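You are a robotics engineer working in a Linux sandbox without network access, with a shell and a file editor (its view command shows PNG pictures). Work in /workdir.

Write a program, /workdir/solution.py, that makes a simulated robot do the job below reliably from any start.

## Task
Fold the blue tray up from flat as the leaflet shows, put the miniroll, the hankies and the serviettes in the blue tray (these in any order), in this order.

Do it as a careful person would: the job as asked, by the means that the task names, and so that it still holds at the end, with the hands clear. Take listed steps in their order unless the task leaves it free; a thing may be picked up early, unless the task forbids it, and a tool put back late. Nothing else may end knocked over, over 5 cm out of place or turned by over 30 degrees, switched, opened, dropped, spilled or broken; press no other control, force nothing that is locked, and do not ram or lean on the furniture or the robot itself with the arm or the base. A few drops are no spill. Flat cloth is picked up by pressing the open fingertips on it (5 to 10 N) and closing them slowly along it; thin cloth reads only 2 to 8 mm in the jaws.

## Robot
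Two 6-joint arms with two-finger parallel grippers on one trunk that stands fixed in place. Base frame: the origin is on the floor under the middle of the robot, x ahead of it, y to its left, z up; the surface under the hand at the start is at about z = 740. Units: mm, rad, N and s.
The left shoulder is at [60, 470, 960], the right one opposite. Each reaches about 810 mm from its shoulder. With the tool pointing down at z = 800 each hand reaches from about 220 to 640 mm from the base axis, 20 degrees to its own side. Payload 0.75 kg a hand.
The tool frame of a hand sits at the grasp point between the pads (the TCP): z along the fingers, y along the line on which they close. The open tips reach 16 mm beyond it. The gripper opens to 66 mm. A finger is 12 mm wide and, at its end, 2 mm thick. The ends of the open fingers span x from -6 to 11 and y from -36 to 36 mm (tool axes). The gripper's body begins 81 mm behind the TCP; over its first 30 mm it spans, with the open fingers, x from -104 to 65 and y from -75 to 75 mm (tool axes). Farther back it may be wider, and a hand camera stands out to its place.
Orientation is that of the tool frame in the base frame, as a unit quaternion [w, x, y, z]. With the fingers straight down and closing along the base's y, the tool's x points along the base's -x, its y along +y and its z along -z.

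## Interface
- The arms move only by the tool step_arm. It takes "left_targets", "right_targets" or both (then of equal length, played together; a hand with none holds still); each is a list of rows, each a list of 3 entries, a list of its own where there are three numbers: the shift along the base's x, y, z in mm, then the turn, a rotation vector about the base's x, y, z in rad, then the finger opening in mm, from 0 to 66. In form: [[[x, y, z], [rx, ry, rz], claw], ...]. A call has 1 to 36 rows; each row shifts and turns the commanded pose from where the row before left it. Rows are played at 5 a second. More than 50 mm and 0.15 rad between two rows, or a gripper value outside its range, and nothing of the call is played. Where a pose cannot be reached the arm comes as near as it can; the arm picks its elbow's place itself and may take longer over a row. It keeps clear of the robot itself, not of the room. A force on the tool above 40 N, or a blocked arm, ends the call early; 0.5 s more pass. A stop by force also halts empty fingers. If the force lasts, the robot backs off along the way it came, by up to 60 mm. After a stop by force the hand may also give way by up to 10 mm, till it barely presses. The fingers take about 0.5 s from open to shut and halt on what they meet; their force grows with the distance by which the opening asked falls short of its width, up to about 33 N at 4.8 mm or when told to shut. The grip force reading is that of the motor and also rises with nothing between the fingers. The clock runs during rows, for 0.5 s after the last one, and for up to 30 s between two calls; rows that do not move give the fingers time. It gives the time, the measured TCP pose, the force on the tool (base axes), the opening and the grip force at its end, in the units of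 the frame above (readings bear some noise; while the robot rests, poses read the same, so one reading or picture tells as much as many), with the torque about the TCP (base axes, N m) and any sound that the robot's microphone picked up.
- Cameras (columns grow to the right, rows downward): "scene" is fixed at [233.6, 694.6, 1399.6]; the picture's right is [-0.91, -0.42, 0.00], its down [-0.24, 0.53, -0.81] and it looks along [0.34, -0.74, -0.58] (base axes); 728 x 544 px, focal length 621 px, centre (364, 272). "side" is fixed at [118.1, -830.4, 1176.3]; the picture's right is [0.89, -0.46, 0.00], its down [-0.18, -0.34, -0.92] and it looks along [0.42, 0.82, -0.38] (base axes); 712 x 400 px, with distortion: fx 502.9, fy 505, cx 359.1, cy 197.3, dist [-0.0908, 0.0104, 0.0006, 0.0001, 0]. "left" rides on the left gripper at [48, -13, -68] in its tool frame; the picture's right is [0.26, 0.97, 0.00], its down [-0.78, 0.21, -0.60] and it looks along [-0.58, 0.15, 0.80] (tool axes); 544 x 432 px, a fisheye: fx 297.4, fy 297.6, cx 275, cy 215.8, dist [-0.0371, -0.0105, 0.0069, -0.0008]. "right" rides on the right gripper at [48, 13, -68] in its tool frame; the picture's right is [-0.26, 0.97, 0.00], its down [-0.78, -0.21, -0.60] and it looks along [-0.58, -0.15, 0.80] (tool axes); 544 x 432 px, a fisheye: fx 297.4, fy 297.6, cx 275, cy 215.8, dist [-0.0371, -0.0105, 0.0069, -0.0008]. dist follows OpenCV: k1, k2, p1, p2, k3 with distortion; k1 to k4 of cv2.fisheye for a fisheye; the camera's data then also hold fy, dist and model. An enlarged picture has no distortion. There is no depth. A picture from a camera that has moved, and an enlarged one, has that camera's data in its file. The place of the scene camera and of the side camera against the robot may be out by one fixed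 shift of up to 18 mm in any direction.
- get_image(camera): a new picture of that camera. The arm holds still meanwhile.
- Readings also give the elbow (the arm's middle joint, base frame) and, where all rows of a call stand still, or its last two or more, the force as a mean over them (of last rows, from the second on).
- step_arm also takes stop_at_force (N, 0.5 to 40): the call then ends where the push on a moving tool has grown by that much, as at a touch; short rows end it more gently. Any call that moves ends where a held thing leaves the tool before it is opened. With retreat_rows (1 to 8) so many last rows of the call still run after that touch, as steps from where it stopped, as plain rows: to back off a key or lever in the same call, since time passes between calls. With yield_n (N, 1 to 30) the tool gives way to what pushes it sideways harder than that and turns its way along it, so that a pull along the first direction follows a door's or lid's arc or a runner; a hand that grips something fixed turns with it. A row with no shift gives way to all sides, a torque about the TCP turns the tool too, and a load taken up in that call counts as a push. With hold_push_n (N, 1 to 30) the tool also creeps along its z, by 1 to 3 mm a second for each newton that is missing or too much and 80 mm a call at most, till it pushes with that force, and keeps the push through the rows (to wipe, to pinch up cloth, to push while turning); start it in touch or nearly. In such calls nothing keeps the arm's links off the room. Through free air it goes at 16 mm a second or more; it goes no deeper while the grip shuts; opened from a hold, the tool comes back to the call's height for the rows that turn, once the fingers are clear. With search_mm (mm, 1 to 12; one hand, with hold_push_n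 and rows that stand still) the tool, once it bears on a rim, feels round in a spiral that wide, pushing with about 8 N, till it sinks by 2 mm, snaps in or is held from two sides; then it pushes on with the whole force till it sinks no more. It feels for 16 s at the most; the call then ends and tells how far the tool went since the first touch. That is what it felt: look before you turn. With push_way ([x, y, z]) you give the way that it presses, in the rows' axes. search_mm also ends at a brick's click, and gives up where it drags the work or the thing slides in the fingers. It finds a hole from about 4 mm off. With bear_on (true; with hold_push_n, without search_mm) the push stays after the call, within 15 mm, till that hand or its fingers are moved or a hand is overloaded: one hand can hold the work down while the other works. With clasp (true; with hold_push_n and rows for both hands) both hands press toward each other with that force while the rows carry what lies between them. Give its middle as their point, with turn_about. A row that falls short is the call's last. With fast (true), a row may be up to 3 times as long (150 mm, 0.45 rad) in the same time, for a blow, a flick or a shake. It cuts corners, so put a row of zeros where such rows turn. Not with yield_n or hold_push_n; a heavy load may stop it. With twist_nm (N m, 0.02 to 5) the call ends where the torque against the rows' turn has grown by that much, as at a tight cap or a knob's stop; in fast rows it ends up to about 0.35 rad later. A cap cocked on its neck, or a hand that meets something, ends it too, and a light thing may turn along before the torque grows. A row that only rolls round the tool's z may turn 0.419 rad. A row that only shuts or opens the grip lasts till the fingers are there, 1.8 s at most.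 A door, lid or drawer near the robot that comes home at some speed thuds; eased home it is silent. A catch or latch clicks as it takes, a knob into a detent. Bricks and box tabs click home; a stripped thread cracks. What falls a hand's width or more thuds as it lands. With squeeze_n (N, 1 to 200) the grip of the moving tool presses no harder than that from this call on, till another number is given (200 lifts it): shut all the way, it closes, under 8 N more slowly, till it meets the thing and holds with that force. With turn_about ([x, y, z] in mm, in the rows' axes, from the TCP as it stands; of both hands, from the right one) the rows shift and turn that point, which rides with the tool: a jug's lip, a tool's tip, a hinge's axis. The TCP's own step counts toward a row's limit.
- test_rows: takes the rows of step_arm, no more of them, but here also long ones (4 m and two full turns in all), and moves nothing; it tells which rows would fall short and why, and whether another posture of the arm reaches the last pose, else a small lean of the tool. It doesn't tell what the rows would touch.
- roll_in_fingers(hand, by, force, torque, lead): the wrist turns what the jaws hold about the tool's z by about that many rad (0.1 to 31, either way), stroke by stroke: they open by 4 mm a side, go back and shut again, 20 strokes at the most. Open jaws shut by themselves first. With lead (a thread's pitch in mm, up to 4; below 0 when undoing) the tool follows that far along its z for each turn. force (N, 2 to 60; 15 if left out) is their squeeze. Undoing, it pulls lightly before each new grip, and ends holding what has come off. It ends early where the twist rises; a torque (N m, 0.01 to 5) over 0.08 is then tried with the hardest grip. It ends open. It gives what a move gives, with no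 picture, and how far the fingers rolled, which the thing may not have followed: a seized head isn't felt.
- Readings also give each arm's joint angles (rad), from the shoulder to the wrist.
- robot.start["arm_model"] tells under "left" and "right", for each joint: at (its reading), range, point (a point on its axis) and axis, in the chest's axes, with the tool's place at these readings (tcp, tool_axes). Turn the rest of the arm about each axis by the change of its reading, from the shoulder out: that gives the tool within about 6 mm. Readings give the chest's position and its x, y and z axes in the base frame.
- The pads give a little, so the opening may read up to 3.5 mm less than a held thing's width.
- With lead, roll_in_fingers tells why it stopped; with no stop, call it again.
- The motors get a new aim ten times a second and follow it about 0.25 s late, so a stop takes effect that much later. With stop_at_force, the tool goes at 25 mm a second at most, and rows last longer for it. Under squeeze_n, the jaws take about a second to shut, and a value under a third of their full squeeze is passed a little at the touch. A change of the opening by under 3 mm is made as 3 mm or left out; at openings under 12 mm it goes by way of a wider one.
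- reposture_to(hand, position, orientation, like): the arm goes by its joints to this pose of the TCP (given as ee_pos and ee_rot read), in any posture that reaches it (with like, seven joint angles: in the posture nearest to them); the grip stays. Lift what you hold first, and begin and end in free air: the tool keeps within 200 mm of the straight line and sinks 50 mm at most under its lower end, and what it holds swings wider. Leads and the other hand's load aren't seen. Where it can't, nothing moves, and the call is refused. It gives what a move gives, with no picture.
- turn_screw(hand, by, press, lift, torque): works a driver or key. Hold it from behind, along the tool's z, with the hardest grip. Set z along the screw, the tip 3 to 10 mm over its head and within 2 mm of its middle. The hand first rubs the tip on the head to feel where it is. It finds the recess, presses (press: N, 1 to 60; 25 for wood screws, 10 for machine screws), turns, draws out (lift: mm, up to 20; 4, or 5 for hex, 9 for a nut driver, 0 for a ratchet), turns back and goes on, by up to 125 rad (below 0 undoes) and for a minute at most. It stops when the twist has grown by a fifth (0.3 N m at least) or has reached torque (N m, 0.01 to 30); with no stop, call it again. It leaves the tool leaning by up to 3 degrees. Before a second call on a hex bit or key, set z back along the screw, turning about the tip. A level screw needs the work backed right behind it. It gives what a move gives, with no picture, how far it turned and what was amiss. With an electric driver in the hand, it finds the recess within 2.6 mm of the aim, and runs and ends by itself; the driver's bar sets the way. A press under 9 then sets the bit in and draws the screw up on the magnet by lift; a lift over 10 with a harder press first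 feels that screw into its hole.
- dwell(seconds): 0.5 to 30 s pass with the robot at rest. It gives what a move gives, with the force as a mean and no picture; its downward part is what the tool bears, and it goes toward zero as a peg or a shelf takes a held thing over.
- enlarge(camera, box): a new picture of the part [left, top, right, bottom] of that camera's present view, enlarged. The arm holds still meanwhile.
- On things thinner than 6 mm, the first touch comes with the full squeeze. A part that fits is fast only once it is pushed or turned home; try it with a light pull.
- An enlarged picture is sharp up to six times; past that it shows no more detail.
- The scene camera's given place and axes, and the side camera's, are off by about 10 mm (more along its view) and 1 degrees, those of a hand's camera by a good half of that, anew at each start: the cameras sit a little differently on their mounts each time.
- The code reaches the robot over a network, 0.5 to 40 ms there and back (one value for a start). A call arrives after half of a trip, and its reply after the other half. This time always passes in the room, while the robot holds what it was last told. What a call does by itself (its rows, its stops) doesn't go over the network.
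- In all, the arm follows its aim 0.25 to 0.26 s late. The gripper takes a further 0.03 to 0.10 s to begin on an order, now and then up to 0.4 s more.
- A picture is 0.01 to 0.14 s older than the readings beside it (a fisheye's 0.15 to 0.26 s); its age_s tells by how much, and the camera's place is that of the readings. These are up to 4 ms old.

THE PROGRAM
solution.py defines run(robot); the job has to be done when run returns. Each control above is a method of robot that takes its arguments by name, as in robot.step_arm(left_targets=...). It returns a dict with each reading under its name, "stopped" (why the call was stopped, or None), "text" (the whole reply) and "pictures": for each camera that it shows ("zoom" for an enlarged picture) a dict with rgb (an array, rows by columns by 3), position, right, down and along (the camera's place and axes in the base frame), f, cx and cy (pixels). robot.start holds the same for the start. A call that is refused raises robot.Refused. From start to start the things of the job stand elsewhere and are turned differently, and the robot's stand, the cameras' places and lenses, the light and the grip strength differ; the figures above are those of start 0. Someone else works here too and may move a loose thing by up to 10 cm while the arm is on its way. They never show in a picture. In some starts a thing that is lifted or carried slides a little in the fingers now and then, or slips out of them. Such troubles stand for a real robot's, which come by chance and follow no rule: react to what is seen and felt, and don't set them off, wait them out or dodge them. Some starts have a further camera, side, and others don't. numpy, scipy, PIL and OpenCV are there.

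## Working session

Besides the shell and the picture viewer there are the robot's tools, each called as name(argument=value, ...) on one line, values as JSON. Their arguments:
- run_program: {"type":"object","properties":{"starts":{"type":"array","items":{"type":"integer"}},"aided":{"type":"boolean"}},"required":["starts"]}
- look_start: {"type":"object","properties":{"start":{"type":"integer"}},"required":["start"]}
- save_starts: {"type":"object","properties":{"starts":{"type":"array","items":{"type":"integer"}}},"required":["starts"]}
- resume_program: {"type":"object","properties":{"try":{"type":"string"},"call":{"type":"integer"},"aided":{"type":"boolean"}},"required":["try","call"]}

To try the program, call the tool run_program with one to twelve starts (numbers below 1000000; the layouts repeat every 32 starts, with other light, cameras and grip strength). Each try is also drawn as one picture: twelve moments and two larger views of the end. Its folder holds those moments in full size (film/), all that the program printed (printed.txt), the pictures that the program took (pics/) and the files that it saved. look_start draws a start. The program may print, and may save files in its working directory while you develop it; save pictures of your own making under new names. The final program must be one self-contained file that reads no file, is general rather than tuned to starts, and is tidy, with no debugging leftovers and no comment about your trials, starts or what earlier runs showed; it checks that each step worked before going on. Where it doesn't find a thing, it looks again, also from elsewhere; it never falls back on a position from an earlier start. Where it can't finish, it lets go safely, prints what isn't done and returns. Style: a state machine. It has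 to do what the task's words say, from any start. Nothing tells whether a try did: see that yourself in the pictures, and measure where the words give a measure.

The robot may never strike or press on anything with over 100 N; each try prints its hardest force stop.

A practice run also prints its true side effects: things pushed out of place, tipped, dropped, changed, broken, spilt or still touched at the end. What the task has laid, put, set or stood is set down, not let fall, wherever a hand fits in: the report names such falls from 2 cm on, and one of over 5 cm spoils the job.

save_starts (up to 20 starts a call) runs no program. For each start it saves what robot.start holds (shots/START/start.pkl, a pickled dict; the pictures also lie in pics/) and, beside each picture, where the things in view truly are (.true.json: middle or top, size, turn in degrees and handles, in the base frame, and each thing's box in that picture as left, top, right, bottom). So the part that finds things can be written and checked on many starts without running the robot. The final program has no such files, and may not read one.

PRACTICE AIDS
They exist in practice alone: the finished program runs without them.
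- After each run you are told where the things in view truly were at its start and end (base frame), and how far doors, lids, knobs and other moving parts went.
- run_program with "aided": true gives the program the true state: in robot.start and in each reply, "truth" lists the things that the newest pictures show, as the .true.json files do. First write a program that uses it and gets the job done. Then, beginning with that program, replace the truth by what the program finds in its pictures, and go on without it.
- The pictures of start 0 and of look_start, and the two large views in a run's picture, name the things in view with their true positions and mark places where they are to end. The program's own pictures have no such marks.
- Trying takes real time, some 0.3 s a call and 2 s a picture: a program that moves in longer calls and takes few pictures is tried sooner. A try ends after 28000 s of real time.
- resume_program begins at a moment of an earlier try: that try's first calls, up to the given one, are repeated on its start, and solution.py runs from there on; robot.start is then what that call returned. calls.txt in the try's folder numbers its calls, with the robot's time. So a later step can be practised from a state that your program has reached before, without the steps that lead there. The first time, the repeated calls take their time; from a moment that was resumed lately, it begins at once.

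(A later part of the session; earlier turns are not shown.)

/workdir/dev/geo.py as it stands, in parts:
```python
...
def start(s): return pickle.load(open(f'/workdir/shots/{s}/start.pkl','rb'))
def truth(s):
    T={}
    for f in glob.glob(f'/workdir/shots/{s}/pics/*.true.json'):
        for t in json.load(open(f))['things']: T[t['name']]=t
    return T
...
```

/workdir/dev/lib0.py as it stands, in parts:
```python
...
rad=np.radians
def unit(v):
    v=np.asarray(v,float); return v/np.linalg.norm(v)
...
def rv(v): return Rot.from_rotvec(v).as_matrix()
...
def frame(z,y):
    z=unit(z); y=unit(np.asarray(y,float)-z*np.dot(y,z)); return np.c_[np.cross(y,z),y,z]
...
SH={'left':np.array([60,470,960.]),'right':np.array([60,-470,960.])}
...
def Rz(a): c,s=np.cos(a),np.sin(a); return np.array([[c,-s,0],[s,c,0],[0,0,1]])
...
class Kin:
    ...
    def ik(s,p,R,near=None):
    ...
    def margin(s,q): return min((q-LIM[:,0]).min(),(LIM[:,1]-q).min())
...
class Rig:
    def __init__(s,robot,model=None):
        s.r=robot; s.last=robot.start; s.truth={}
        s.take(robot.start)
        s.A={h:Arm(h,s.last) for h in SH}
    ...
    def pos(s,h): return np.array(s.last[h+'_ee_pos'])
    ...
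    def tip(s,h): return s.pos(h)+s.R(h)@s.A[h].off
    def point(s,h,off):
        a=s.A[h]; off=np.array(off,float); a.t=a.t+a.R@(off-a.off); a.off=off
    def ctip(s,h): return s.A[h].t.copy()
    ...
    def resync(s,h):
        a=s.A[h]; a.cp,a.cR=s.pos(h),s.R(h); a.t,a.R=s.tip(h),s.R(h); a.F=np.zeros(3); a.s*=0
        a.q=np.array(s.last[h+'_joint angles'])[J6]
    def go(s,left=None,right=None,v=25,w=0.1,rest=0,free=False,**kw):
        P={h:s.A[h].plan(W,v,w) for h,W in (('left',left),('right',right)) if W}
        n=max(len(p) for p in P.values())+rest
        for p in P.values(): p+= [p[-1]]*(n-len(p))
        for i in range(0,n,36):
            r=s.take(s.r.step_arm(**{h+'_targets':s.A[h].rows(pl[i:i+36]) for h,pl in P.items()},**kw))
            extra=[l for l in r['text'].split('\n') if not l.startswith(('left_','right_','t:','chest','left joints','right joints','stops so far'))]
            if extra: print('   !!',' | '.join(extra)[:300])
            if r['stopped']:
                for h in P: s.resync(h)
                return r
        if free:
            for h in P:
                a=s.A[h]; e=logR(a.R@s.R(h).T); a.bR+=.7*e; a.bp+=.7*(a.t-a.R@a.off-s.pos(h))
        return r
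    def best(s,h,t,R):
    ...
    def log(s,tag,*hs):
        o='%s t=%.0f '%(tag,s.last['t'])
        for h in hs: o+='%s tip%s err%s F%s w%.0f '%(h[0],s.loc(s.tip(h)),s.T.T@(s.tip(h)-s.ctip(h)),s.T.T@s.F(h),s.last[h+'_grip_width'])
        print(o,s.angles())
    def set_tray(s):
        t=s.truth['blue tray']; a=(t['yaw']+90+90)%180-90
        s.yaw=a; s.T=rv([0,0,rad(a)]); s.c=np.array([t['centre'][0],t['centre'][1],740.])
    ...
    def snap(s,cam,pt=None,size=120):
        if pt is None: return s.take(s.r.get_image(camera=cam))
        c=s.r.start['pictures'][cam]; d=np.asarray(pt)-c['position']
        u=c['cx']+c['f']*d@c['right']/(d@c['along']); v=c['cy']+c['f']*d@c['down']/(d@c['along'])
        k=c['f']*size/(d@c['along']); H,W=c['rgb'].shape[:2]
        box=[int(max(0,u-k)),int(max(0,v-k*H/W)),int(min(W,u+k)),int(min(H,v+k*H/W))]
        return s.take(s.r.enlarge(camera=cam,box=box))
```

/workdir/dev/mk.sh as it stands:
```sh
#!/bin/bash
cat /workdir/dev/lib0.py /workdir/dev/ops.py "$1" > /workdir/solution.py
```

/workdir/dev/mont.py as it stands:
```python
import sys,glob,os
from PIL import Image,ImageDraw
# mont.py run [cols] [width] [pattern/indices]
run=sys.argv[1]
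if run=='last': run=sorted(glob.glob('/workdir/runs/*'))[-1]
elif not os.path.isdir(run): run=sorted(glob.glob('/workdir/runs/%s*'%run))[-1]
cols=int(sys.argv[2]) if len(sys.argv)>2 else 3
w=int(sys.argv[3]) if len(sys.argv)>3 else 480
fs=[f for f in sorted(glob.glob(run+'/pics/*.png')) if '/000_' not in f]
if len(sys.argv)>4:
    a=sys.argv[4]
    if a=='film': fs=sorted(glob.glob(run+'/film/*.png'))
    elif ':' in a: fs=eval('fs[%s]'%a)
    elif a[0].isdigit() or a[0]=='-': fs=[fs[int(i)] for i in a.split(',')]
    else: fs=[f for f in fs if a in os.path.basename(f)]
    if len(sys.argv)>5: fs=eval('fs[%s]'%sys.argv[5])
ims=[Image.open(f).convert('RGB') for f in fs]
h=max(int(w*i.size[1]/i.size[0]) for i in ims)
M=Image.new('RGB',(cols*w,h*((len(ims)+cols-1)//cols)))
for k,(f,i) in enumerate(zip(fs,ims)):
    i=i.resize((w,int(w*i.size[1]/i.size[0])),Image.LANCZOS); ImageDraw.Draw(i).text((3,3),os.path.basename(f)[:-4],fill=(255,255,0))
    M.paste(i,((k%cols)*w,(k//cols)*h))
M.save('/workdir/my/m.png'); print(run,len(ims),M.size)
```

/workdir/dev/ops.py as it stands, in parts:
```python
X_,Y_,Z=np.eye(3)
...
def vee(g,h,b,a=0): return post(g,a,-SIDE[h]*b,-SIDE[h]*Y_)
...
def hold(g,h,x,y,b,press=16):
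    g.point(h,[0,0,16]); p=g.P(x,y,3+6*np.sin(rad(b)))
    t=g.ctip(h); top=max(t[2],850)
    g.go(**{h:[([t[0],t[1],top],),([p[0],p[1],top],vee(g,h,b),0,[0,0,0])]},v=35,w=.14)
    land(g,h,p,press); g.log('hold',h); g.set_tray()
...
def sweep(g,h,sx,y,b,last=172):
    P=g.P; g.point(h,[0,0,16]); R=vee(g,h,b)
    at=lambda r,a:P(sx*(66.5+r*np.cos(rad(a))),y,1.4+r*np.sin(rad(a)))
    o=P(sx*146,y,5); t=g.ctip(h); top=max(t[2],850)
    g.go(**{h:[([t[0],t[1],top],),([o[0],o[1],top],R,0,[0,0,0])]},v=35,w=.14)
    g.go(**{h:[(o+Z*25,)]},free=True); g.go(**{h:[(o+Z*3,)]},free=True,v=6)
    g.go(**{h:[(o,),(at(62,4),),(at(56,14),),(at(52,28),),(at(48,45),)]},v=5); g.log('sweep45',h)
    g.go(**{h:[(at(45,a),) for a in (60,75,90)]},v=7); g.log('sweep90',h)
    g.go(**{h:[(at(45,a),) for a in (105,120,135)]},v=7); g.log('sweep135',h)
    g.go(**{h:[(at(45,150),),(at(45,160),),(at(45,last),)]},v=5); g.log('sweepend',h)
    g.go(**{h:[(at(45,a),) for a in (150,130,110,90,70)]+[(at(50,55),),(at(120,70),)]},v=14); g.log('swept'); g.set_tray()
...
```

```bash
cd /workdir && python3 - <<'E'
import sys; sys.path.insert(0,'dev')
from geo import *
for s in range(32):
    T=truth(s); S=start(s)
    t=T.get('blue tray'); o='%2d %s '%(s,'S' if 'side' in S['pictures'] else '-')
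    o+='tray %s %4.0f '%([int(x) for x in t['centre'][:2]],(t['yaw']+180)%180-90) if t else 'notray'
    for n in ('miniroll','hankies','serviettes'):
        if n in T: o+='| %s %s %4.0f %s'%(n[0],[int(x) for x in T[n]['centre']],(T[n]['yaw']+90)%180-90,'' if n=='miniroll' else [int(x) for x in T[n]['size']])
    o+=' '+str([k for k in T if not k.startswith('blue') and k not in ('miniroll','hankies','serviettes')])
    print(o, [int(x) for x in S['pictures']['scene']['position']])
E
python3 -c "
from PIL import Image
i=Image.open('/workdir/my/lay.png'); print(i.size)"
```

```text
 0 S tray [428, -38]   -2 | m [532, 359, 789]  -37 | h [681, -271, 753]   89 [105, 50, 26]| s [589, -413, 758]  -87 [100, 52, 36] [] [233, 694, 1399]
 1 S tray [444, 24]    4 | m [469, 327, 789]   68 | h [399, -349, 753]   52 [105, 50, 26]| s [631, -295, 758]   79 [100, 52, 36] [] [401, -587, 1622]
 2 S tray [342, -108]  -24 | m [553, 250, 789]  -90 | h [501, -446, 753]   32 [105, 50, 26]| s [542, -313, 758]   -8 [100, 52, 36] [] [13, 377, 1557]
 3 S tray [433, -99]   24 | m [480, 353, 789]   82 | h [690, -423, 753]  -12 [105, 50, 26]| s [432, -401, 758]  -51 [100, 52, 36] [] [218, 740, 1392]
 4 S tray [441, -84]    6 | m [625, 272, 789]  -70 | h [693, -340, 753]  -87 [105, 50, 26]| s [445, -483, 758]  -85 [100, 52, 36] [] [275, 836, 1639]
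 5 S tray [429, 61]   -2 | m [423, 406, 789]   34 | h [635, -319, 753]  -57 [105, 50, 26]| s [466, -354, 758]   87 [100, 52, 36] [] [-35, 1340, 1777]
 6 S tray [485, -38]    0 | m [596, 360, 789]   49 | h [660, -331, 753]  -42 [105, 50, 26]| s [491, -374, 758]   37 [100, 52, 36] [] [201, 647, 1446]
 7 S tray [466, 4]  -21 | m [692, 277, 789]   72 | h [712, -356, 753]  -63 [105, 50, 26]| s [557, -368, 758]  -76 [100, 52, 36] [] [165, 418, 1594]
 8 S tray [425, 18]   10 | m [576, 276, 789]  -57 | h [574, -347, 753]  -29 [105, 50, 26]| s [383, -322, 758]   76 [100, 52, 36] [] [-216, 468, 1817]
 9 S tray [400, -67]    6 | m [485, 428, 789]   60 | h [702, -290, 753]  -26 [105, 50, 26]| s [499, -409, 758]  -71 [100, 52, 36] [] [108, 693, 1389]
10 S tray [429, -56]   26 | m [494, 322, 789]   70 | h [675, -238, 753]  -46 [105, 50, 26]| s [404, -401, 758]   74 [100, 52, 36] [] [849, -467, 1652]
11 S tray [371, -129]    7 | m [421, 300, 789]   67 | h [535, -400, 753]  -83 [105, 50, 26]| s [400, -471, 758]  -51 [100, 52, 36] [] [286, 470, 1574]
12 S tray [429, 18]  -13 | m [640, 366, 789]  -26 | h [512, -301, 753]   14 [105, 50, 26]| s [410, -350, 758]  -86 [100, 52, 36] [] [-54, 773, 1747]
13 S tray [488, -71]   -4 | m [445, 279, 789]  -36 | h [700, -415, 753]   68 [105, 50, 26]| s [475, -400, 758]  -17 [100, 52, 36] [] [125, 928, 1582]
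14 S tray [345, -43]  -16 | m [329, 354, 789]  -28 | h [695, -294, 753]  -15 [105, 50, 26]| s [448, -366, 758]    3 [100, 52, 36] [] [348, 1048, 1594]
15 S tray [452, -58]   34 | m [604, 281, 789]  -27 | h [424, -514, 753]  -14 [105, 50, 26]| s [447, -325, 758]   74 [100, 52, 36] [] [804, 278, 1635]
16 S tray [438, -18]   22 | m [563, 285, 789]  -17 | h [614, -427, 753]   32 [105, 50, 26]| s [413, -302, 758]  -17 [100, 52, 36] [] [337, 687, 1403]
17 S tray [427, -16]  -14 | m [496, 332, 789]   71 | h [578, -409, 753]  -67 [105, 50, 26]| s [298, -332, 758]    5 [100, 52, 36] [] [764, -436, 1664]
18 S tray [476, -103]  -15 | m [526, 265, 789]   27 | h [649, -297, 753]   42 [105, 50, 26]| s [478, -436, 758]   -2 [100, 52, 36] [] [861, -563, 1569]
19 S tray [412, 27]   45 | m [385, 271, 789]  -51 | h [469, -383, 753]   86 [105, 50, 26]| s [377, -311, 758]   77 [100, 52, 36] [] [169, -660, 1460]
20 S tray [399, -43]   15 | m [517, 280, 789]   -1 | h [584, -370, 753]  -46 [105, 50, 26]| s [323, -334, 758]   67 [100, 52, 36] [] [391, 621, 1478]
21 S tray [414, -27]    8 | m [642, 145, 789]  -38 | h [594, -361, 753]  -84 [105, 50, 26]| s [375, -434, 758]   13 [100, 52, 36] [] [124, -669, 1509]
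22 S tray [451, 1]  -15 | m [695, 284, 789]   49 | h [646, -346, 753]   14 [105, 50, 26]| s [429, -382, 758]  -78 [100, 52, 36] [] [290, 561, 1480]
23 S tray [377, -2]   10 | m [516, 276, 789]   14 | h [352, -321, 753]   42 [105, 50, 26]| s [520, -448, 758]   65 [100, 52, 36] [] [296, -747, 1511]
24 S tray [431, -17]    2 | m [574, 318, 789]   82 | h [410, -388, 753]  -10 [105, 50, 26]| s [661, -281, 758]   -3 [100, 52, 36] [] [306, -764, 1465]
25 S tray [412, -24]   14 | m [514, 382, 789]  -70 | h [706, -360, 753]   69 [105, 50, 26]| s [492, -411, 758]  -77 [100, 52, 36] [] [863, -977, 1669]
26 S tray [401, -53]  -23 | m [616, 286, 789]  -30 | h [453, -333, 753]   62 [105, 50, 26]| s [500, -490, 758]   86 [100, 52, 36] [] [-190, 648, 1702]
27 S tray [447, -69]   22 | m [528, 257, 789]   -4 | h [622, -450, 753]  -72 [105, 50, 26]| s [409, -406, 758]   74 [100, 52, 36] [] [201, -881, 1354]
28 S tray [498, 6]    3 | m [561, 322, 789]  -90 | h [658, -442, 753]  -57 [105, 50, 26]| s [485, -295, 758]   16 [100, 52, 36] [] [461, -827, 1439]
29 S tray [403, -12]  -26 | m [289, 273, 789]   42 | h [497, -334, 753]  -49 [105, 50, 26]| s [336, -417, 758]    5 [100, 52, 36] [] [653, 377, 1647]
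30 S tray [347, -133]   23 | m [619, 254, 789]  -79 | h [735, -386, 753]   58 [105, 50, 26]| s [306, -446, 758]  -12 [100, 52, 36] [] [-29, 348, 1611]
31 S tray [490, 21]   12 | m [719, 303, 789]  -75 | h [673, -418, 753]  -10 [105, 50, 26]| s [474, -327, 758]   34 [100, 52, 36] [] [129, -697, 1444]
(1240, 1504)
```

View /workdir/my/lay.png

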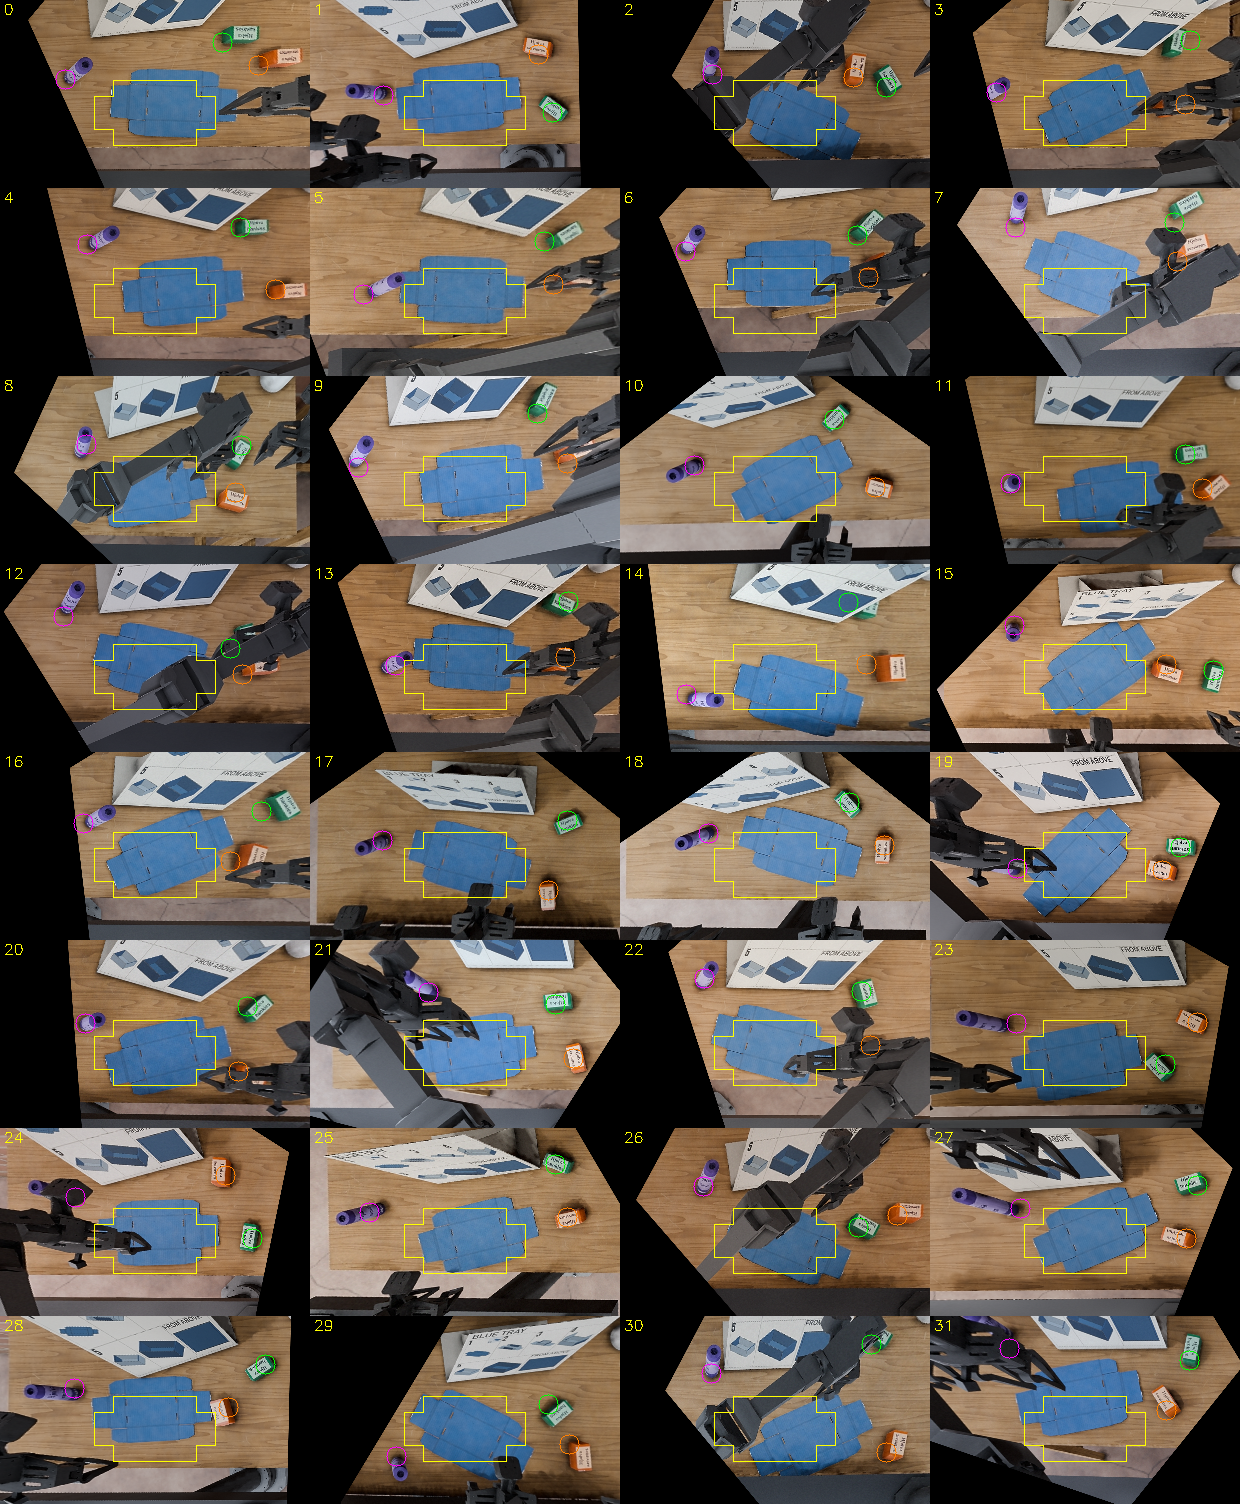

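```bash
cd /workdir && python3 - <<'E'
s=open('dev/lib0.py').read()
s=s.replace("""            if r['stopped']:
                for h in P: s.resync(h)
                return r
""","""            if r['stopped']:
                for h in SH:
                    if h in P or 'passed its limit' in r['text']: s.resync(h)
                return r
            for h in P:
                if h+' hand out of reach' in r['text']: s.resync(h); free=False
""")
s=s.replace("c=s.r.start['pictures'][cam]; d=","c=s.cams.setdefault(cam,None) or s.r.start.get('pictures',{}).get(cam) or s.r.get_image(camera=cam)['pictures'][cam]; s.cams[cam]=c; d=")
s=s.replace("s.r=robot; s.last=robot.start; s.truth={}","s.r=robot; s.last=robot.start; s.truth={}; s.cams={}")
open('dev/lib0.py','w').write(s)
E
cat >> dev/ops.py <<'E'
def crease3(g,h,E,az,xh,name,N=15,press=22,gap=6,bias=4,top=42,r0=-6):
    P=g.P; D=g.T@np.array([np.cos(rad(az)),np.sin(rad(az)),0]); E=P(E[0],E[1],0)
    R0=g.T@frame(-Z,np.cross(-Z,xh)); sg=np.sign(R0[:,1]@D); ax=np.cross(Z,D)
    RR=lambda a: rv(ax*rad(a))@R0
    oa,ob=np.array([-4,-sg*33,16]),np.array([-4,sg*33,16])
    ang=lambda: g.truth['blue tray '+name]['now']
    g.point(h,oa); A=E-D*gap; r=r0
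    t=g.ctip(h); top_=max(t[2],820)
    g.go(**{h:[([t[0],t[1],top_],),([A[0],A[1],top_],RR(r),66,[0,0,0]),(A+Z*10,)]},v=30,w=.14,free=True)
    g.go(**{h:[(A-Z*3,)]},v=2); t0=g.tip(h); o='%s a0=%.1f z%.1f F%.0f slide'%(name,ang(),t0[2]-740,g.F(h)[2])
    B=E+D*3; B[2]=t0[2]+.3
    g.go(**{h:[([A[0],A[1],B[2]],),(B,None,None,D*4)]},v=2); t1=g.tip(h)
    o+=' to%.1f z%.1f F%.0f,%.0f'%((t1-E)@D,t1[2]-740,g.F(h)@D,g.F(h)[2])
    g.go(**{h:[(t1*[1,1,0]+Z*(t0[2]-1),None,None,D*3-Z*press/2)]},rest=1)
    zs=lambda: np.array([(g.pos(h)+g.R(h)@o)[2]-740 for o in (oa,ob)])
    tq=lambda: np.array(g.last[h+'_ft_torque'])@ax
    o+=' press %.1f F%.0f,%.0f |'%((g.tip(h)-t1)@D,g.F(h)@D,g.F(h)[2]); q0=None
    for i in range(20):
        z0=zs(); r+=1.5 if z0[1]-z0[0]>5.5 else .6
        g.go(**{h:[(None,RR(r))]}); z1=zs()
        if q0 is None: q0=tq(); zA=z1[0]
        elif tq()<-.05 or z1[0]>zA+.5: break
    o+=' r%.1f dA%.1f q%.2f>%.2f x%.1f F%.0f,%.0f'%(r,z1[0]-zA,q0,tq(),(g.tip(h)-t1)@D,g.F(h)@D,g.F(h)[2])
    g.point(h,ob)
    g.go(**{h:[(None,None,45)]},squeeze_n=N); o+=' | w%.1f'%g.last[h+'_grip_width']
    g.go(**{h:[(None,RR(r+2),None,-Z*press/2+D*bias)]},w=.02); o+=' w%.1f'%g.last[h+'_grip_width']
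    for a in (20,top):
        g.go(**{h:[(None,RR(a))]},w=.08); o+=' [%d w%.1f F%.0f,%.0f a%.1f]'%(a,g.last[h+'_grip_width'],g.F(h)@D,g.F(h)[2],ang())
        if g.last[h+'_grip_width']<50: break
    g.go(**{h:[(None,None,66,[0,0,0])]},squeeze_n=200)
    g.go(**{h:[(g.ctip(h)+Z*8,),(g.ctip(h)+Z*70,RR(0))]},v=20); g.set_tray(); print(o,'-> %.1f t=%.0f'%(ang(),g.last['t']),g.c[:2],g.yaw)
    return ang()
def drag(g,c,yaw,press=10):
    W={}; pts={}
    for h in SH:
        g.point(h,[0,0,16]); pts[h]=np.array([0,SIDE[h]*140,3.5]); p=g.P(*pts[h]); t=g.ctip(h)
        W[h]=[([t[0],t[1],max(t[2],850)],),([p[0],p[1],850],vee(g,h,10),0,[0,0,0]),(p+Z*10,)]
    g.go(**W,v=35,w=.14,free=True)
    g.go(**{h:[(g.P(*pts[h])-Z*3,),(None,None,None,-Z*press/2)] for h in SH},v=2); g.log('drag0','left','right')
    T=Rz(rad(yaw)); goal={h:np.array([c[0],c[1],737])+T@pts[h] for h in SH}
    R={h:T@g.T.T@g.A[h].R for h in SH}
    F={h:unit((goal[h]-g.tip(h))*[1,1,0])*press*.4-Z*press/2 for h in SH}
    g.go(**{h:[(None,None,None,F[h]),(goal[h],R[h])] for h in SH},v=6,w=.04); g.log('drag1','left','right')
    g.go(**{h:[(g.tip(h),None,None,[0,0,0]),(g.tip(h)+Z*12,),(g.tip(h)+Z*90,)] for h in SH},v=12); g.log('dragged'); g.set_tray()
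E
cat > dev/e11.py <<'E'
def run(robot):
    g=Rig(robot); g.set_tray()
    drag(g,(415,-50),0)
    hold(g,'left',22,30,28)
    for i in range(3):
        if crease3(g,'right',(130.5,-80),180,Y_,'back wall',press=28,top=40)>12: break
    for i in range(3):
        if crease3(g,'right',(-130.5,-70),0,Y_,'front wall',press=18)>12: break
    for i in range(2):
        if crease3(g,'right',(0,-240),90,X_,'right inner wall',N=12,press=16,top=40)>12: break
    g.log('x','left')
    g.go(right=[(g.P(-100,-150,120),)])
    sweep(g,'right',-1,-60,18)
    g.snap('side',g.P(0,0,0),250)
    g.go(left=[(None,None,None,[0,0,0]),(g.ctip('left')+Z*30,)],right=[(g.P(0,-200,150),)]); g.set_tray()
    hold(g,'left',-28,10,22)
    sweep(g,'right',1,-75,22)
    g.snap('side',g.P(0,0,0),250); g.snap('scene',g.P(0,0,0),250)
E
sed -i 's/o=P(sx\*146,y,5)/o=P(sx*138,y,5)/' dev/ops.py
dev/mk.sh dev/e11.py
```

```text
(no output)
```

run_program(starts=[0], aided=true)

```text
start 0: the program ran to its end; ended at 217 s after 159 calls; force stops 2, the hardest at 40 N; side effects: smp tray is still touched; picture: runs/029_start0/film.png
truly, at the start (base frame, mm): blue tray middle [428.0, -38.0, 741.0], turned -92.0 degrees; miniroll middle [532.0, 359.0, 789.0], turned -37.0 degrees; blue tray inside top [432.0, -38.0, 743.0], turned -92.0 degrees; hankies middle [681.0, -271.0, 753.0], turned 89.0 degrees; serviettes middle [589.0, -413.0, 758.0], turned 93.0 degrees; blue tray left front ear middle [338.0, 101.0, 741.0], turned to 0.0 degrees (shut 90.0, open 0.0); blue tray right wall top middle [421.0, -212.0, 741.0], turned to 0.0 degrees (shut 90.0, open 0.0); blue tray right front ear middle [326.0, -168.0, 741.0], turned to 0.0 degrees (shut 90.0, open 0.0); blue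 tray right outer wall middle [422.0, -177.0, 741.0], turned to 0.0 degrees (shut 90.0, open 0.0); blue tray left wall top middle [436.0, 137.0, 741.0], turned to 0.0 degrees (shut 90.0, open 0.0); blue tray right inner wall middle [419.0, -247.0, 741.0], turned to 0.0 degrees (shut 90.0, open 0.0); blue tray left outer wall middle [434.0, 102.0, 741.0], turned to 0.0 degrees (shut 90.0, open 0.0); blue tray left inner wall middle [437.0, 171.0, 741.0], turned to 0.0 degrees (shut 90.0, open 0.0); blue tray front wall middle [330.0, -33.0, 741.0], turned to 0.0 degrees (shut 90.0, open 0.0); blue tray right back ear middle [519.0, -176.0, 741.0], turned to 0.0 degrees (shut 90.0, open 0.0); blue tray left back ear middle [531.0, 93.0, 741.0], turned to 0.0 degrees (shut 90.0, open 0.0)
truly, at the end (base frame, mm): blue tray middle [430.0, -25.0, 741.0], turned -96.0 degrees; miniroll middle [532.0, 359.0, 789.0], turned -37.0 degrees; blue tray inside top [434.0, -25.0, 743.0], turned -96.0 degrees; hankies middle [681.0, -271.0, 753.0], turned 89.0 degrees; serviettes middle [589.0, -413.0, 758.0], turned 93.0 degrees; blue tray front wall middle [332.0, -15.0, 742.0], turned to 0.2 degrees (shut 90.0, open 0.0); blue tray back wall middle [508.0, -32.0, 771.0], turned to 68.5 degrees (shut 90.0, open 0.0); blue tray left outer wall middle [444.0, 115.0, 742.0], turned to 0.1 degrees (shut 90.0, open 0.0); blue tray right back ear middle [494.0, -167.0, 769.0], turned to -0.9 degrees (shut 90.0, open 0.0); blue tray left front ear middle [347.0, 119.0, 742.0], turned to 0.4 degrees (shut 90.0, open 0.0); blue tray left back ear middle [521.0, 102.0, 769.0], turned to -0.9 degrees (shut 90.0, open 0.0); blue tray left wall top middle [448.0, 149.0, 742.0], turned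 to -0.0 degrees (shut 90.0, open 0.0); blue tray right outer wall middle [416.0, -164.0, 741.0], turned to 0.0 degrees (shut 90.0, open 0.0); blue tray right front ear middle [320.0, -149.0, 742.0], turned to 0.3 degrees (shut 90.0, open 0.0); blue tray left inner wall middle [451.0, 184.0, 742.0], turned to -0.1 degrees (shut 90.0, open 0.0); blue tray right wall top middle [412.0, -199.0, 742.0], turned to 0.9 degrees (shut 90.0, open 0.0)
truly, parts that move: blue tray left front ear turns from 90 (shut) to 0 (open) degrees: 0 at the start, 0 to 0.6 on the way, 0.4 at the end; blue tray right wall top turns from 90 (shut) to 0 (open) degrees: 0 at the start, -0.2 to 1.1 on the way, 0.9 at the end; blue tray right front ear turns from 90 (shut) to 0 (open) degrees: 0 at the start, 0 to 0.4 on the way, 0.3 at the end; blue tray right outer wall turns from 90 (shut) to 0 (open) degrees: 0 at the start, -0.1 to 0.7 on the way, 0 at the end; blue tray left wall top turns from 90 (shut) to 0 (open) degrees: 0 at the start, 0 to 0.5 on the way, -0 at the end; blue tray right inner wall turns from 90 (shut) to 0 (open) degrees: 0 at the start, -0.6 to 0.2 on the way, -0.4 at the end; blue tray left outer wall turns from 90 (shut) to 0 (open) degrees: 0 at the start, -0.1 to 0.8 on the way, 0.1 at the end; blue tray left inner wall turns from 90 (shut) to 0 (open) degrees: 0 at the start, -0.1 to 0 on the way, -0.1 at the end
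.40>-0.75 x2.5 F-13,17 | w65.4 w65.4 [20 w60.1 F-9,17 a27.3] [40 w58.6 F-5,20 a41.8] -> 15.5 t=59 [411. -42.] -2.0
   !! stopped in row 11 (right hand): the force on the tool passed its limit at 40 N (the readings are from after the stop); the commanded pose is now the measured one
front wall a0=0.1 z4.1 F2 slide to31.7 z12.7 F-4,2 press 16.5 F-7,13 | r2.7 dA-0.3 q0.49>-0.09 x18.0 F-8,13 | w45.0 w45.0 [20 w44.3 F-8,9 a0.0] -> 0.2 t=81 [418. -39.] -2.0
front wall a0=0.2 z-0.8 F7 slide to24.1 z5.5 F-4,4 press 6.4 F-11,23 | r1.8 dA-0.1 q0.69>-0.68 x10.1 F-12,21 | w45.0 w44.6 [20 w44.0 F-5,15 a0.1] -> 0.2 t=101 [425. -37.] -2.0
front wall a0=0.2 z-0.4 F3 slide to21.4 z5.6 F-5,1 press 2.7 F-12,25 | r1.2 dA0.2 q0.84>-0.10 x4.1 F-12,23 | w45.3 w44.6 [20 w43.7 F-6,20 a0.0] -> 0.2 t=121 [430. -36.] -2.0
right inner wall a0=-0.0 z-0.1 F11 slide to20.6 z4.1 F-4,2 press 2.0 F-13,25 | r0.6 dA-0.3 q0.79>-0.27 x4.2 F-11,25 | w45.6 w45.0 [20 w44.3 F-5,15 a-0.2] -> -0.2 t=148 [432. -33.] -2.0
right inner wall a0=-0.2 z-0.1 F17 slide to16.6 z3.2 F-4,3 press 2.2 F-12,24 | r0.6 dA-0.2 q0.77>-0.19 x3.9 F-11,24 | w49.6 w45.0 [20 w44.0 F-7,16 a-0.6] -> -0.5 t=166 [436. -20.] -2.0
x t=166 l tip[8.7 2.7 4.2] err[-0.1 -0.2  0.1] F[-0.6 -0.1  0.2] w0  bw=15.3 | [436.0, -20.0, 741.0] -92.0 t0
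sweep45 t=181 r tip[-98.8 -59.5  35.2] err[ 1.6  0.5 -0.2] F[-0.3 -1.  -6.6] w0  bw=15.3 | [436.0, -20.0, 741.0] -92.0 t0
sweep90 t=183 r tip[-64.7 -59.1  45.4] err[ 1.8  0.9 -1. ] F[-5.9 -5.2  2.3] w0  bw=15.3 | [436.0, -20.0, 741.0] -92.0 t0
sweep135 t=184 r tip[-34.1 -59.2  31. ] err[ 0.6  0.8 -2.2] F[-6.1 -6.3  2.5] w0  bw=15.3 | [436.0, -20.0, 741.0] -92.0 t0
sweepend t=186 r tip[-21.2 -59.1   6.8] err[ 0.7  0.9 -0.8] F[-5.2 -5.2  2.5] w0  bw=15.3 | [436.0, -20.0, 741.0] -92.0 t0
swept t=190  bw=15.3 | [436.0, -20.0, 741.0] -92.0 t0
hold t=200 l tip[-25.    9.2   3.2] err[ 3.  -0.8  0.9] F[-0.4 -1.3 17.1] w0  bw=15.3 | [436.0, -20.0, 741.0] -92.0 t0
sweep45 t=208 r tip[112.3 -85.   33.3] err[ 11.9 -10.   -2.1] F[17.2  8.7 -5.1] w0  bw=39.1 | [431.0, -24.0, 741.0] -95.0 t0
sweep90 t=209 r tip[ 84.3 -86.   53.2] err[ 17.8 -11.    6.8] F[15.9  7.2  0.1] w0  bw=69.1 | [430.0, -25.0, 741.0] -96.0 t0
sweep135 t=211 r tip[ 60.7 -84.2  57.8] err[26.  -9.2 24.6] F[ 9.6  2.  10.2] w0  bw=91.7 | [430.0, -25.0, 741.0] -96.0 t0
sweepend t=213 r tip[ 40.1 -81.9  22.4] err[18.1 -6.9 14.8] F[ 7.   0.6 10.1] w0  bw=134.6 | [430.0, -25.0, 741.0] -96.0 t0
swept t=217  bw=68.5 | [430.0, -25.0, 741.0] -96.0 t0
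```

```bash
cd /workdir && head -9 runs/029*/printed.txt | cut -c1-260; python3 dev/mont.py last 3 520
```

```text
drag0 t=6 l tip[ -2.1 141.4   2. ] err[-2.1  1.4  1.5] F[-5.2  5.  20. ] w0 r tip[  -4.3 -142.3    2.5] err[-4.3 -2.3  2. ] F[-11.7  -7.8  25.4] w0   | [429.0, -37.0, 741.0] -92.0 t0
drag1 t=8 l tip[-18.7 127.8   2.6] err[-1.3  0.3  2.1] F[10.4 -1.1  8.1] w0 r tip[  -9.  -155.3    2.9] err[-1.3 -3.   2.4] F[ 6.1  7.2 11.3] w0   | [419.0, -49.0, 741.0] -90.0 t0
dragged t=11   | [419.0, -49.0, 742.0] -90.0 t0
hold t=18 l tip[23.5 28.9  3.4] err[ 1.5 -1.1  0.6] F[-0.3 -0.7 17.1] w0   | [419.0, -49.0, 741.0] -90.0 t0
   !! right hand out of reach, approached as far as the arm can: row 5 (row 5: joint 6 at its end (1 is at the shoulder); short by 2.0 mm and 0.07 rad)
back wall a0=0.1 z-0.5 F12 slide to4.2 z-0.3 F-20,0 press 0.0 F-6,21 | r-0.6 dA-0.1 q0.71>-0.47 x0.1 F-22,24 | w65.7 w65.7 [20 w64.8 F-15,26 a22.0] [40 w43.4 F1,28 a6.4] -> 6.4 t=39 [417. -48.] -1.0
   !! stopped in row 6 (right hand): the force on the tool passed its limit at 40 N (the readings are from after the stop); the commanded pose is now the measured one
   !! right hand out of reach, approached as far as the arm can: row 5 (row 5: joint 6 at its end (1 is at the shoulder); short by 2.0 mm and 0.07 rad)
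back wall a0=-0.0 z2.4 F4 slide to5.3 z0.7 F-10,-4 press 1.5 F10,25 | r0.0 dA0.3 q0.40>-0.75 x2.5 F-13,17 | w65.4 w65.4 [20 w60.1 F-9,17 a27.3] [40 w58.6 F-5,20 a41.8] -> 15.5 t=59 [411. -42.] -2.0
/workdir/runs/029_start0 3 (1560, 388)
```

View /workdir/my/m.png

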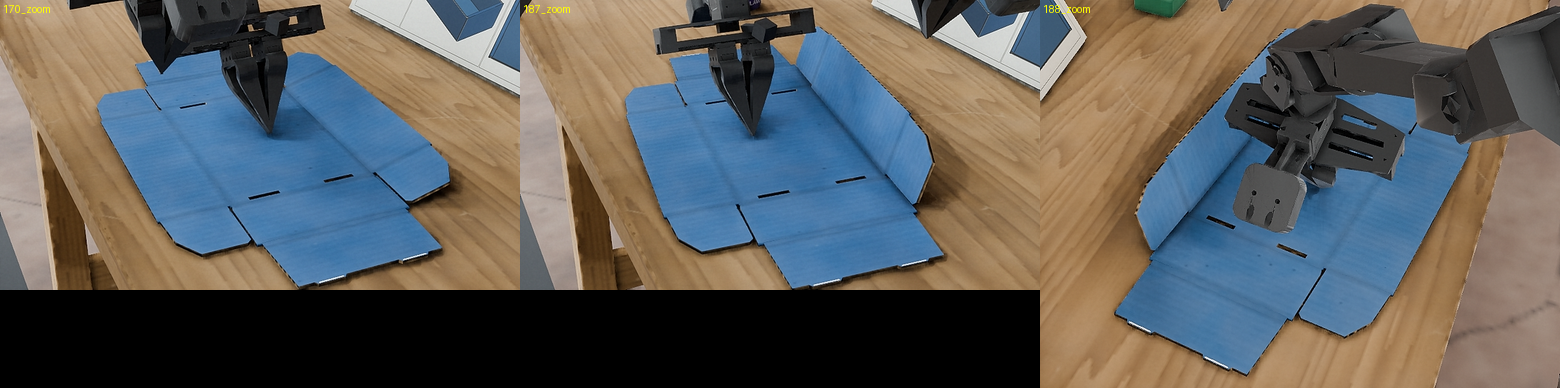

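```bash
cd /workdir && cat > dev/ops.py <<'E'
X_,Y_,Z=np.eye(3)
OTHER={'left':'right','right':'left'}; SIDE={'left':1,'right':-1}
def post(g,a,b,xh):
    z=unit([np.tan(rad(a)),np.tan(rad(b)),-1]); return g.T@frame(z,np.cross(z,xh))
def vee(g,h,b,a=0): return post(g,a,-SIDE[h]*b,-SIDE[h]*Y_)
def above(g,h,p,R,grip,top=830,v=35):
    t=g.ctip(h); top=max(t[2],top)
    g.go(**{h:[([t[0],t[1],top],None,None,[0,0,0]),([p[0],p[1],top],R,grip),(p+Z*25,)]},v=v,w=.14,free=True)
def hold(g,h,x,y,b,press=20,top=830):
    g.point(h,[0,0,16]); p=g.P(x,y,3+6*np.sin(rad(b)))
    above(g,h,p,vee(g,h,b),0,top)
    g.go(**{h:[(p+Z*8,)]},v=6); g.go(**{h:[(p-Z*3,),(None,None,None,-Z*press/2)]},v=2); g.log('hold',h); g.set_tray()
def unhold(g,h):
    g.go(**{h:[(None,None,None,[0,0,0]),(g.ctip(h)+Z*12,),(g.ctip(h)+Z*100,)]},v=20)
def crease(g,h,E,az,xh,name,N=15,press=22,gap=6,bias=4,top=42,r=-5,goal=12,tries=3):
    P=g.P; D=g.T@np.array([np.cos(rad(az)),np.sin(rad(az)),0]); E0=E
    R0=g.T@frame(-Z,np.cross(-Z,xh)); sg=np.sign(R0[:,1]@D); ax=np.cross(Z,D)
    RR=lambda a: rv(ax*rad(a))@R0
    oa,ob=np.array([-4,-sg*33,16]),np.array([-4,sg*33,16])
    ang=lambda: g.truth['blue tray '+name]['now']
    zs=lambda: np.array([(g.pos(h)+g.R(h)@o)[2]-740 for o in (oa,ob)])
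    tq=lambda: np.array(g.last[h+'_ft_torque'])@ax
    K=g.A[h].K; zt=None
    for k in range(tries):
        E=P(E0[0],E0[1],0); g.point(h,oa); A=E-D*gap; o='%s a0=%.1f'%(name,ang())
        if zt is None:
            above(g,h,A,RR(r),66,820); g.go(**{h:[(A+Z*8,)]},v=6)
            g.go(**{h:[(A-Z*2.5,)]},v=2); zt=g.tip(h)[2]; o+=' z%.1f F%.0f'%(zt-740,g.F(h)[2])
        else:
            r-=2.5; g.go(**{h:[(A+Z*12,RR(r))]},v=15,w=.14,free=True); g.go(**{h:[([A[0],A[1],zt+.3],)]},v=3)
        B=E+D*3; B[2]=zt+.3
        g.go(**{h:[([A[0],A[1],B[2]],),(B,)]},v=2); t1=g.tip(h)
        o+=' to%.1f z%.1f F%.0f,%.0f'%((t1-E)@D,t1[2]-740,g.F(h)@D,g.F(h)[2])
        g.go(**{h:[(B-Z*1.3,None,None,-Z*press/2)]})
        o+=' press %.1f F%.0f,%.0f |'%((g.tip(h)-t1)@D,g.F(h)@D,g.F(h)[2]); q0=tq(); zA=zs()[0]
        if k: r+=2.5; g.go(**{h:[(None,RR(r))]},w=.015)
        else:
          for i in range(12):
            z0=zs(); r+=1.2 if z0[1]-z0[0]>5 else .6
            g.go(**{h:[(None,RR(r))]})
            if i==0: zA=zs()[0]
            elif tq()<-.05 or zs()[0]>zA+.5: break
        o+=' r%.1f dA%.1f q%.2f>%.2f x%.1f F%.0f,%.0f'%(r,zs()[0]-zA,q0,tq(),(g.tip(h)-t1)@D,g.F(h)@D,g.F(h)[2])
        g.point(h,ob)
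        g.go(**{h:[(None,None,45)]},squeeze_n=N); o+=' | w%.1f'%g.last[h+'_grip_width']
        g.go(**{h:[(None,RR(r+2),None,-Z*press/2+D*bias)]},w=.02); o+=' w%.1f'%g.last[h+'_grip_width']
        while K.margin(K.ik(g.ctip(h)-RR(top)@ob,RR(top)))<.06: top-=1
        for a in (20,top):
            g.go(**{h:[(None,RR(a))]},w=.08); o+=' [%d w%.1f F%.0f,%.0f a%.1f]'%(a,g.last[h+'_grip_width'],g.F(h)@D,g.F(h)[2],ang())
            if g.last[h+'_grip_width']<50: break
        g.go(**{h:[(None,None,66,[0,0,0])]},squeeze_n=200)
        g.go(**{h:[(g.ctip(h)+Z*8,),(g.ctip(h)+Z*25,RR(0))]},v=12,w=.14); g.set_tray(); print(o,'-> %.1f t=%.0f'%(ang(),g.last['t']),g.c[:2],g.yaw)
        if ang()>goal: break
    return ang()
def drag(g,c,yaw,press=10):
    W={}; pts={}
    for h in SH:
        g.point(h,[0,0,16]); pts[h]=np.array([0,SIDE[h]*140,3.5]); p=g.P(*pts[h]); t=g.ctip(h)
        W[h]=[([t[0],t[1],max(t[2],850)],),([p[0],p[1],850],vee(g,h,10),0,[0,0,0]),(p+Z*20,)]
    g.go(**W,v=35,w=.14,free=True)
    g.go(**{h:[(g.P(*pts[h])+Z*8,)] for h in SH},v=6)
    g.go(**{h:[(g.P(*pts[h])-Z*3,),(None,None,None,-Z*press/2)] for h in SH},v=2); g.log('drag0','left','right')
    T=Rz(rad(yaw)); goal={h:np.array([c[0],c[1],737])+T@pts[h] for h in SH}
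    R={h:T@g.T.T@g.A[h].R for h in SH}
    F={h:unit((goal[h]-g.tip(h))*[1,1,0])*press*.4-Z*press/2 for h in SH}
    g.go(**{h:[(None,None,None,F[h]),(goal[h],R[h])] for h in SH},v=6,w=.04); g.log('drag1','left','right')
    g.go(**{h:[(g.tip(h),None,None,[0,0,0]),(g.tip(h)+Z*12,),(g.tip(h)+Z*90,)] for h in SH},v=12); g.log('dragged'); g.set_tray()
def sweep(g,h,sx,y,b,last=168,r=48,k=.7):
    P=g.P; g.point(h,[0,0,16]); R=vee(g,h,b)
    at=lambda r,a,o=0:P(sx*(66.5+r*np.cos(rad(a))+o*np.sin(rad(a))),y,1.4+r*np.sin(rad(a))-o*np.cos(rad(a)))
    ff=lambda a:g.T@np.array([-sx*np.sin(rad(a)),0,np.cos(rad(a))])*k*(36+2.4*a)/r
    o=P(sx*138,y,5); above(g,h,o,R,0); g.go(**{h:[(o,)]},free=True,v=8)
    g.go(**{h:[(at(62,4),),(at(58,14),),(at(55,28),None,None,ff(28)*.5),(at(r+3,45),None,None,ff(45))]},v=5); g.log('sweep45',h)
    W=lambda *A:[(at(r,a,3),None,None,ff(a)) for a in A]
    g.go(**{h:W(60,75,90)},v=7); g.log('sweep90',h)
    g.go(**{h:W(105,120,135)},v=7); g.log('sweep135',h)
    g.go(**{h:W(150,last)},v=5); g.log('sweepend',h)
    for i in range(3):
        e=g.tip(h)[2]-g.ctip(h)[2]
        if e<2.5: break
        g.go(**{h:[(None,None,None,g.A[h].F-Z*min(e*.6,4))]}); g.log('more',h)
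    g.go(**{h:[(at(r,a,3),None,None,ff(a)*f) for a,f in ((150,.6),(125,.3),(100,.1),(80,0))]+[(at(r+5,62),),(at(100,70),)]},v=14); g.log('swept'); g.set_tray()
def ear(g,h,sx,b=0,z=40,r=40,wend=18):
    P=g.P; R=vee(g,h,b); sy=SIDE[h]; sg=np.sign(R[:,1]@(g.T@X_))*sx
    g.point(h,[0,0,16]); 
    def at(a,w,r=r,o=7):
        a=rad(a); X=66.5-r*np.sin(a)+o*np.cos(a); Y=105+r*np.cos(a)+o*np.sin(a)
        return P(sx*(X+w/2),sy*Y,z)
    o=at(-12,10,o=14); above(g,h,o,R,10,850); g.go(**{h:[(o,)]},v=15,free=True)
    g.go(**{h:[(at(a,w),None,w) for a,w in ((0,10),(20,14),(40,30),(60,44))]},v=8); g.log('ear60',h)
    g.go(**{h:[(at(a,w),None,w) for a,w in ((75,52),(90,54),(105,54),(120,52))]},v=6); g.log('ear120',h)
    g.go(**{h:[(at(135,44,o=4),None,44),(P(sx*(66.5+2-wend/2),sy*(105-r+4),z),None,wend)]},v=4,rest=1); g.log('earend',h)
    g.go(**{h:[(at(130,46,o=4),None,46),(at(100,56),None,56),(at(75,56),),(at(75,56)+Z*45,)]},v=10); g.log('eared'); g.set_tray()
def chain(a1,a23,s,o=0):
    a1,a2,a3=rad(a1),rad(a1+a23/2),rad(a1+a23); u=lambda a:np.array([np.cos(a),np.sin(a)])
    return np.array([108.4,1.4])+63*u(a1)+6.7*u(a2)+s*u(a3)+o*u(a3-np.pi/2)
def end(g,h,xh):
    P=g.P; sy=SIDE[h]; g.point(h,[0,0,16])
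    RR=lambda l:post(g,0,-sy*l,xh)
    def at(p,l,w): return (P(0,sy*(p[0]+w/2*np.cos(rad(l))),p[1]-w/2*np.sin(rad(l))),RR(l),w)
    face=np.array([np.sin(rad(15)),np.cos(rad(15))])
    o=P(0,sy*250,3); above(g,h,o,RR(30),0,850); g.go(**{h:[(o,)]},v=6,free=True)
    W=[at((238,3),30,0)]+[at(chain(a,c,62,3)-14*face,30,0) for a,c in ((2,26),(6,34),(15,42))]
    g.go(**{h:W},v=5); g.log('end15',h)
    g.go(**{h:[at(chain(a,c,48,3),l,w) for a,c,l,w in ((30,50,28,0),(40,54,25,0),(50,58,22,0))]},v=8); g.log('end50',h); g.snap('scene',P(0,sy*100,40),150)
    g.go(**{h:[at(chain(a,c,46,2),l,w) for a,c,l,w in ((60,62,20,30),(70,68,18,60),(80,74,16,66),(90,80,14,66))]},v=8); g.log('end90',h); g.snap('scene',P(0,sy*100,40),150)
    g.go(**{h:[at(chain(a,c,44,2),l,w) for a,c,l,w in ((92,95,10,62),(92,110,6,58),(91,125,2,50))]},v=6); g.log('end125',h); g.snap('scene',P(0,sy*100,40),150)
    g.go(**{h:[at(chain(a,c,42,1),l,w) for a,c,l,w in ((90,140,0,38),(90,155,0,27),(90,168,0,17))]},v=4); g.log('end168',h); g.snap('scene',P(0,sy*100,40),150)
    g.go(**{h:[(P(0,sy*105,24),RR(0),0)]},v=3,squeeze_n=20,rest=3); g.log('pinch',h); print(g.last['text'][-300:])
    g.go(**{h:[(None,None,30),(g.ctip(h)+Z*70,)]},v=15,squeeze_n=200); g.log('ended'); g.set_tray(); g.snap('scene',P(0,sy*100,40),150)
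E
cat > dev/e12.py <<'E'
def run(robot):
    g=Rig(robot); g.set_tray()
    drag(g,(415,-50),0)
    hold(g,'left',16,30,24)
    if crease(g,'right',(130.5,-80),180,Y_,'back wall',press=26,top=42)<12: return
    if crease(g,'right',(-130.5,-70),0,Y_,'front wall',press=18)<12: return
    sweep(g,'right',-1,-65,14)
    unhold(g,'left'); g.set_tray()
    hold(g,'left',-16,30,24)
    sweep(g,'right',1,-70,20)
    g.snap('side',g.P(0,0,0),250)
    if crease(g,'right',(0,-240),90,X_,'right inner wall',N=12,press=16,top=40)<12: return
    g.snap('side',g.P(0,0,0),250)
E
dev/mk.sh dev/e12.py
```

```text
(no output)
```

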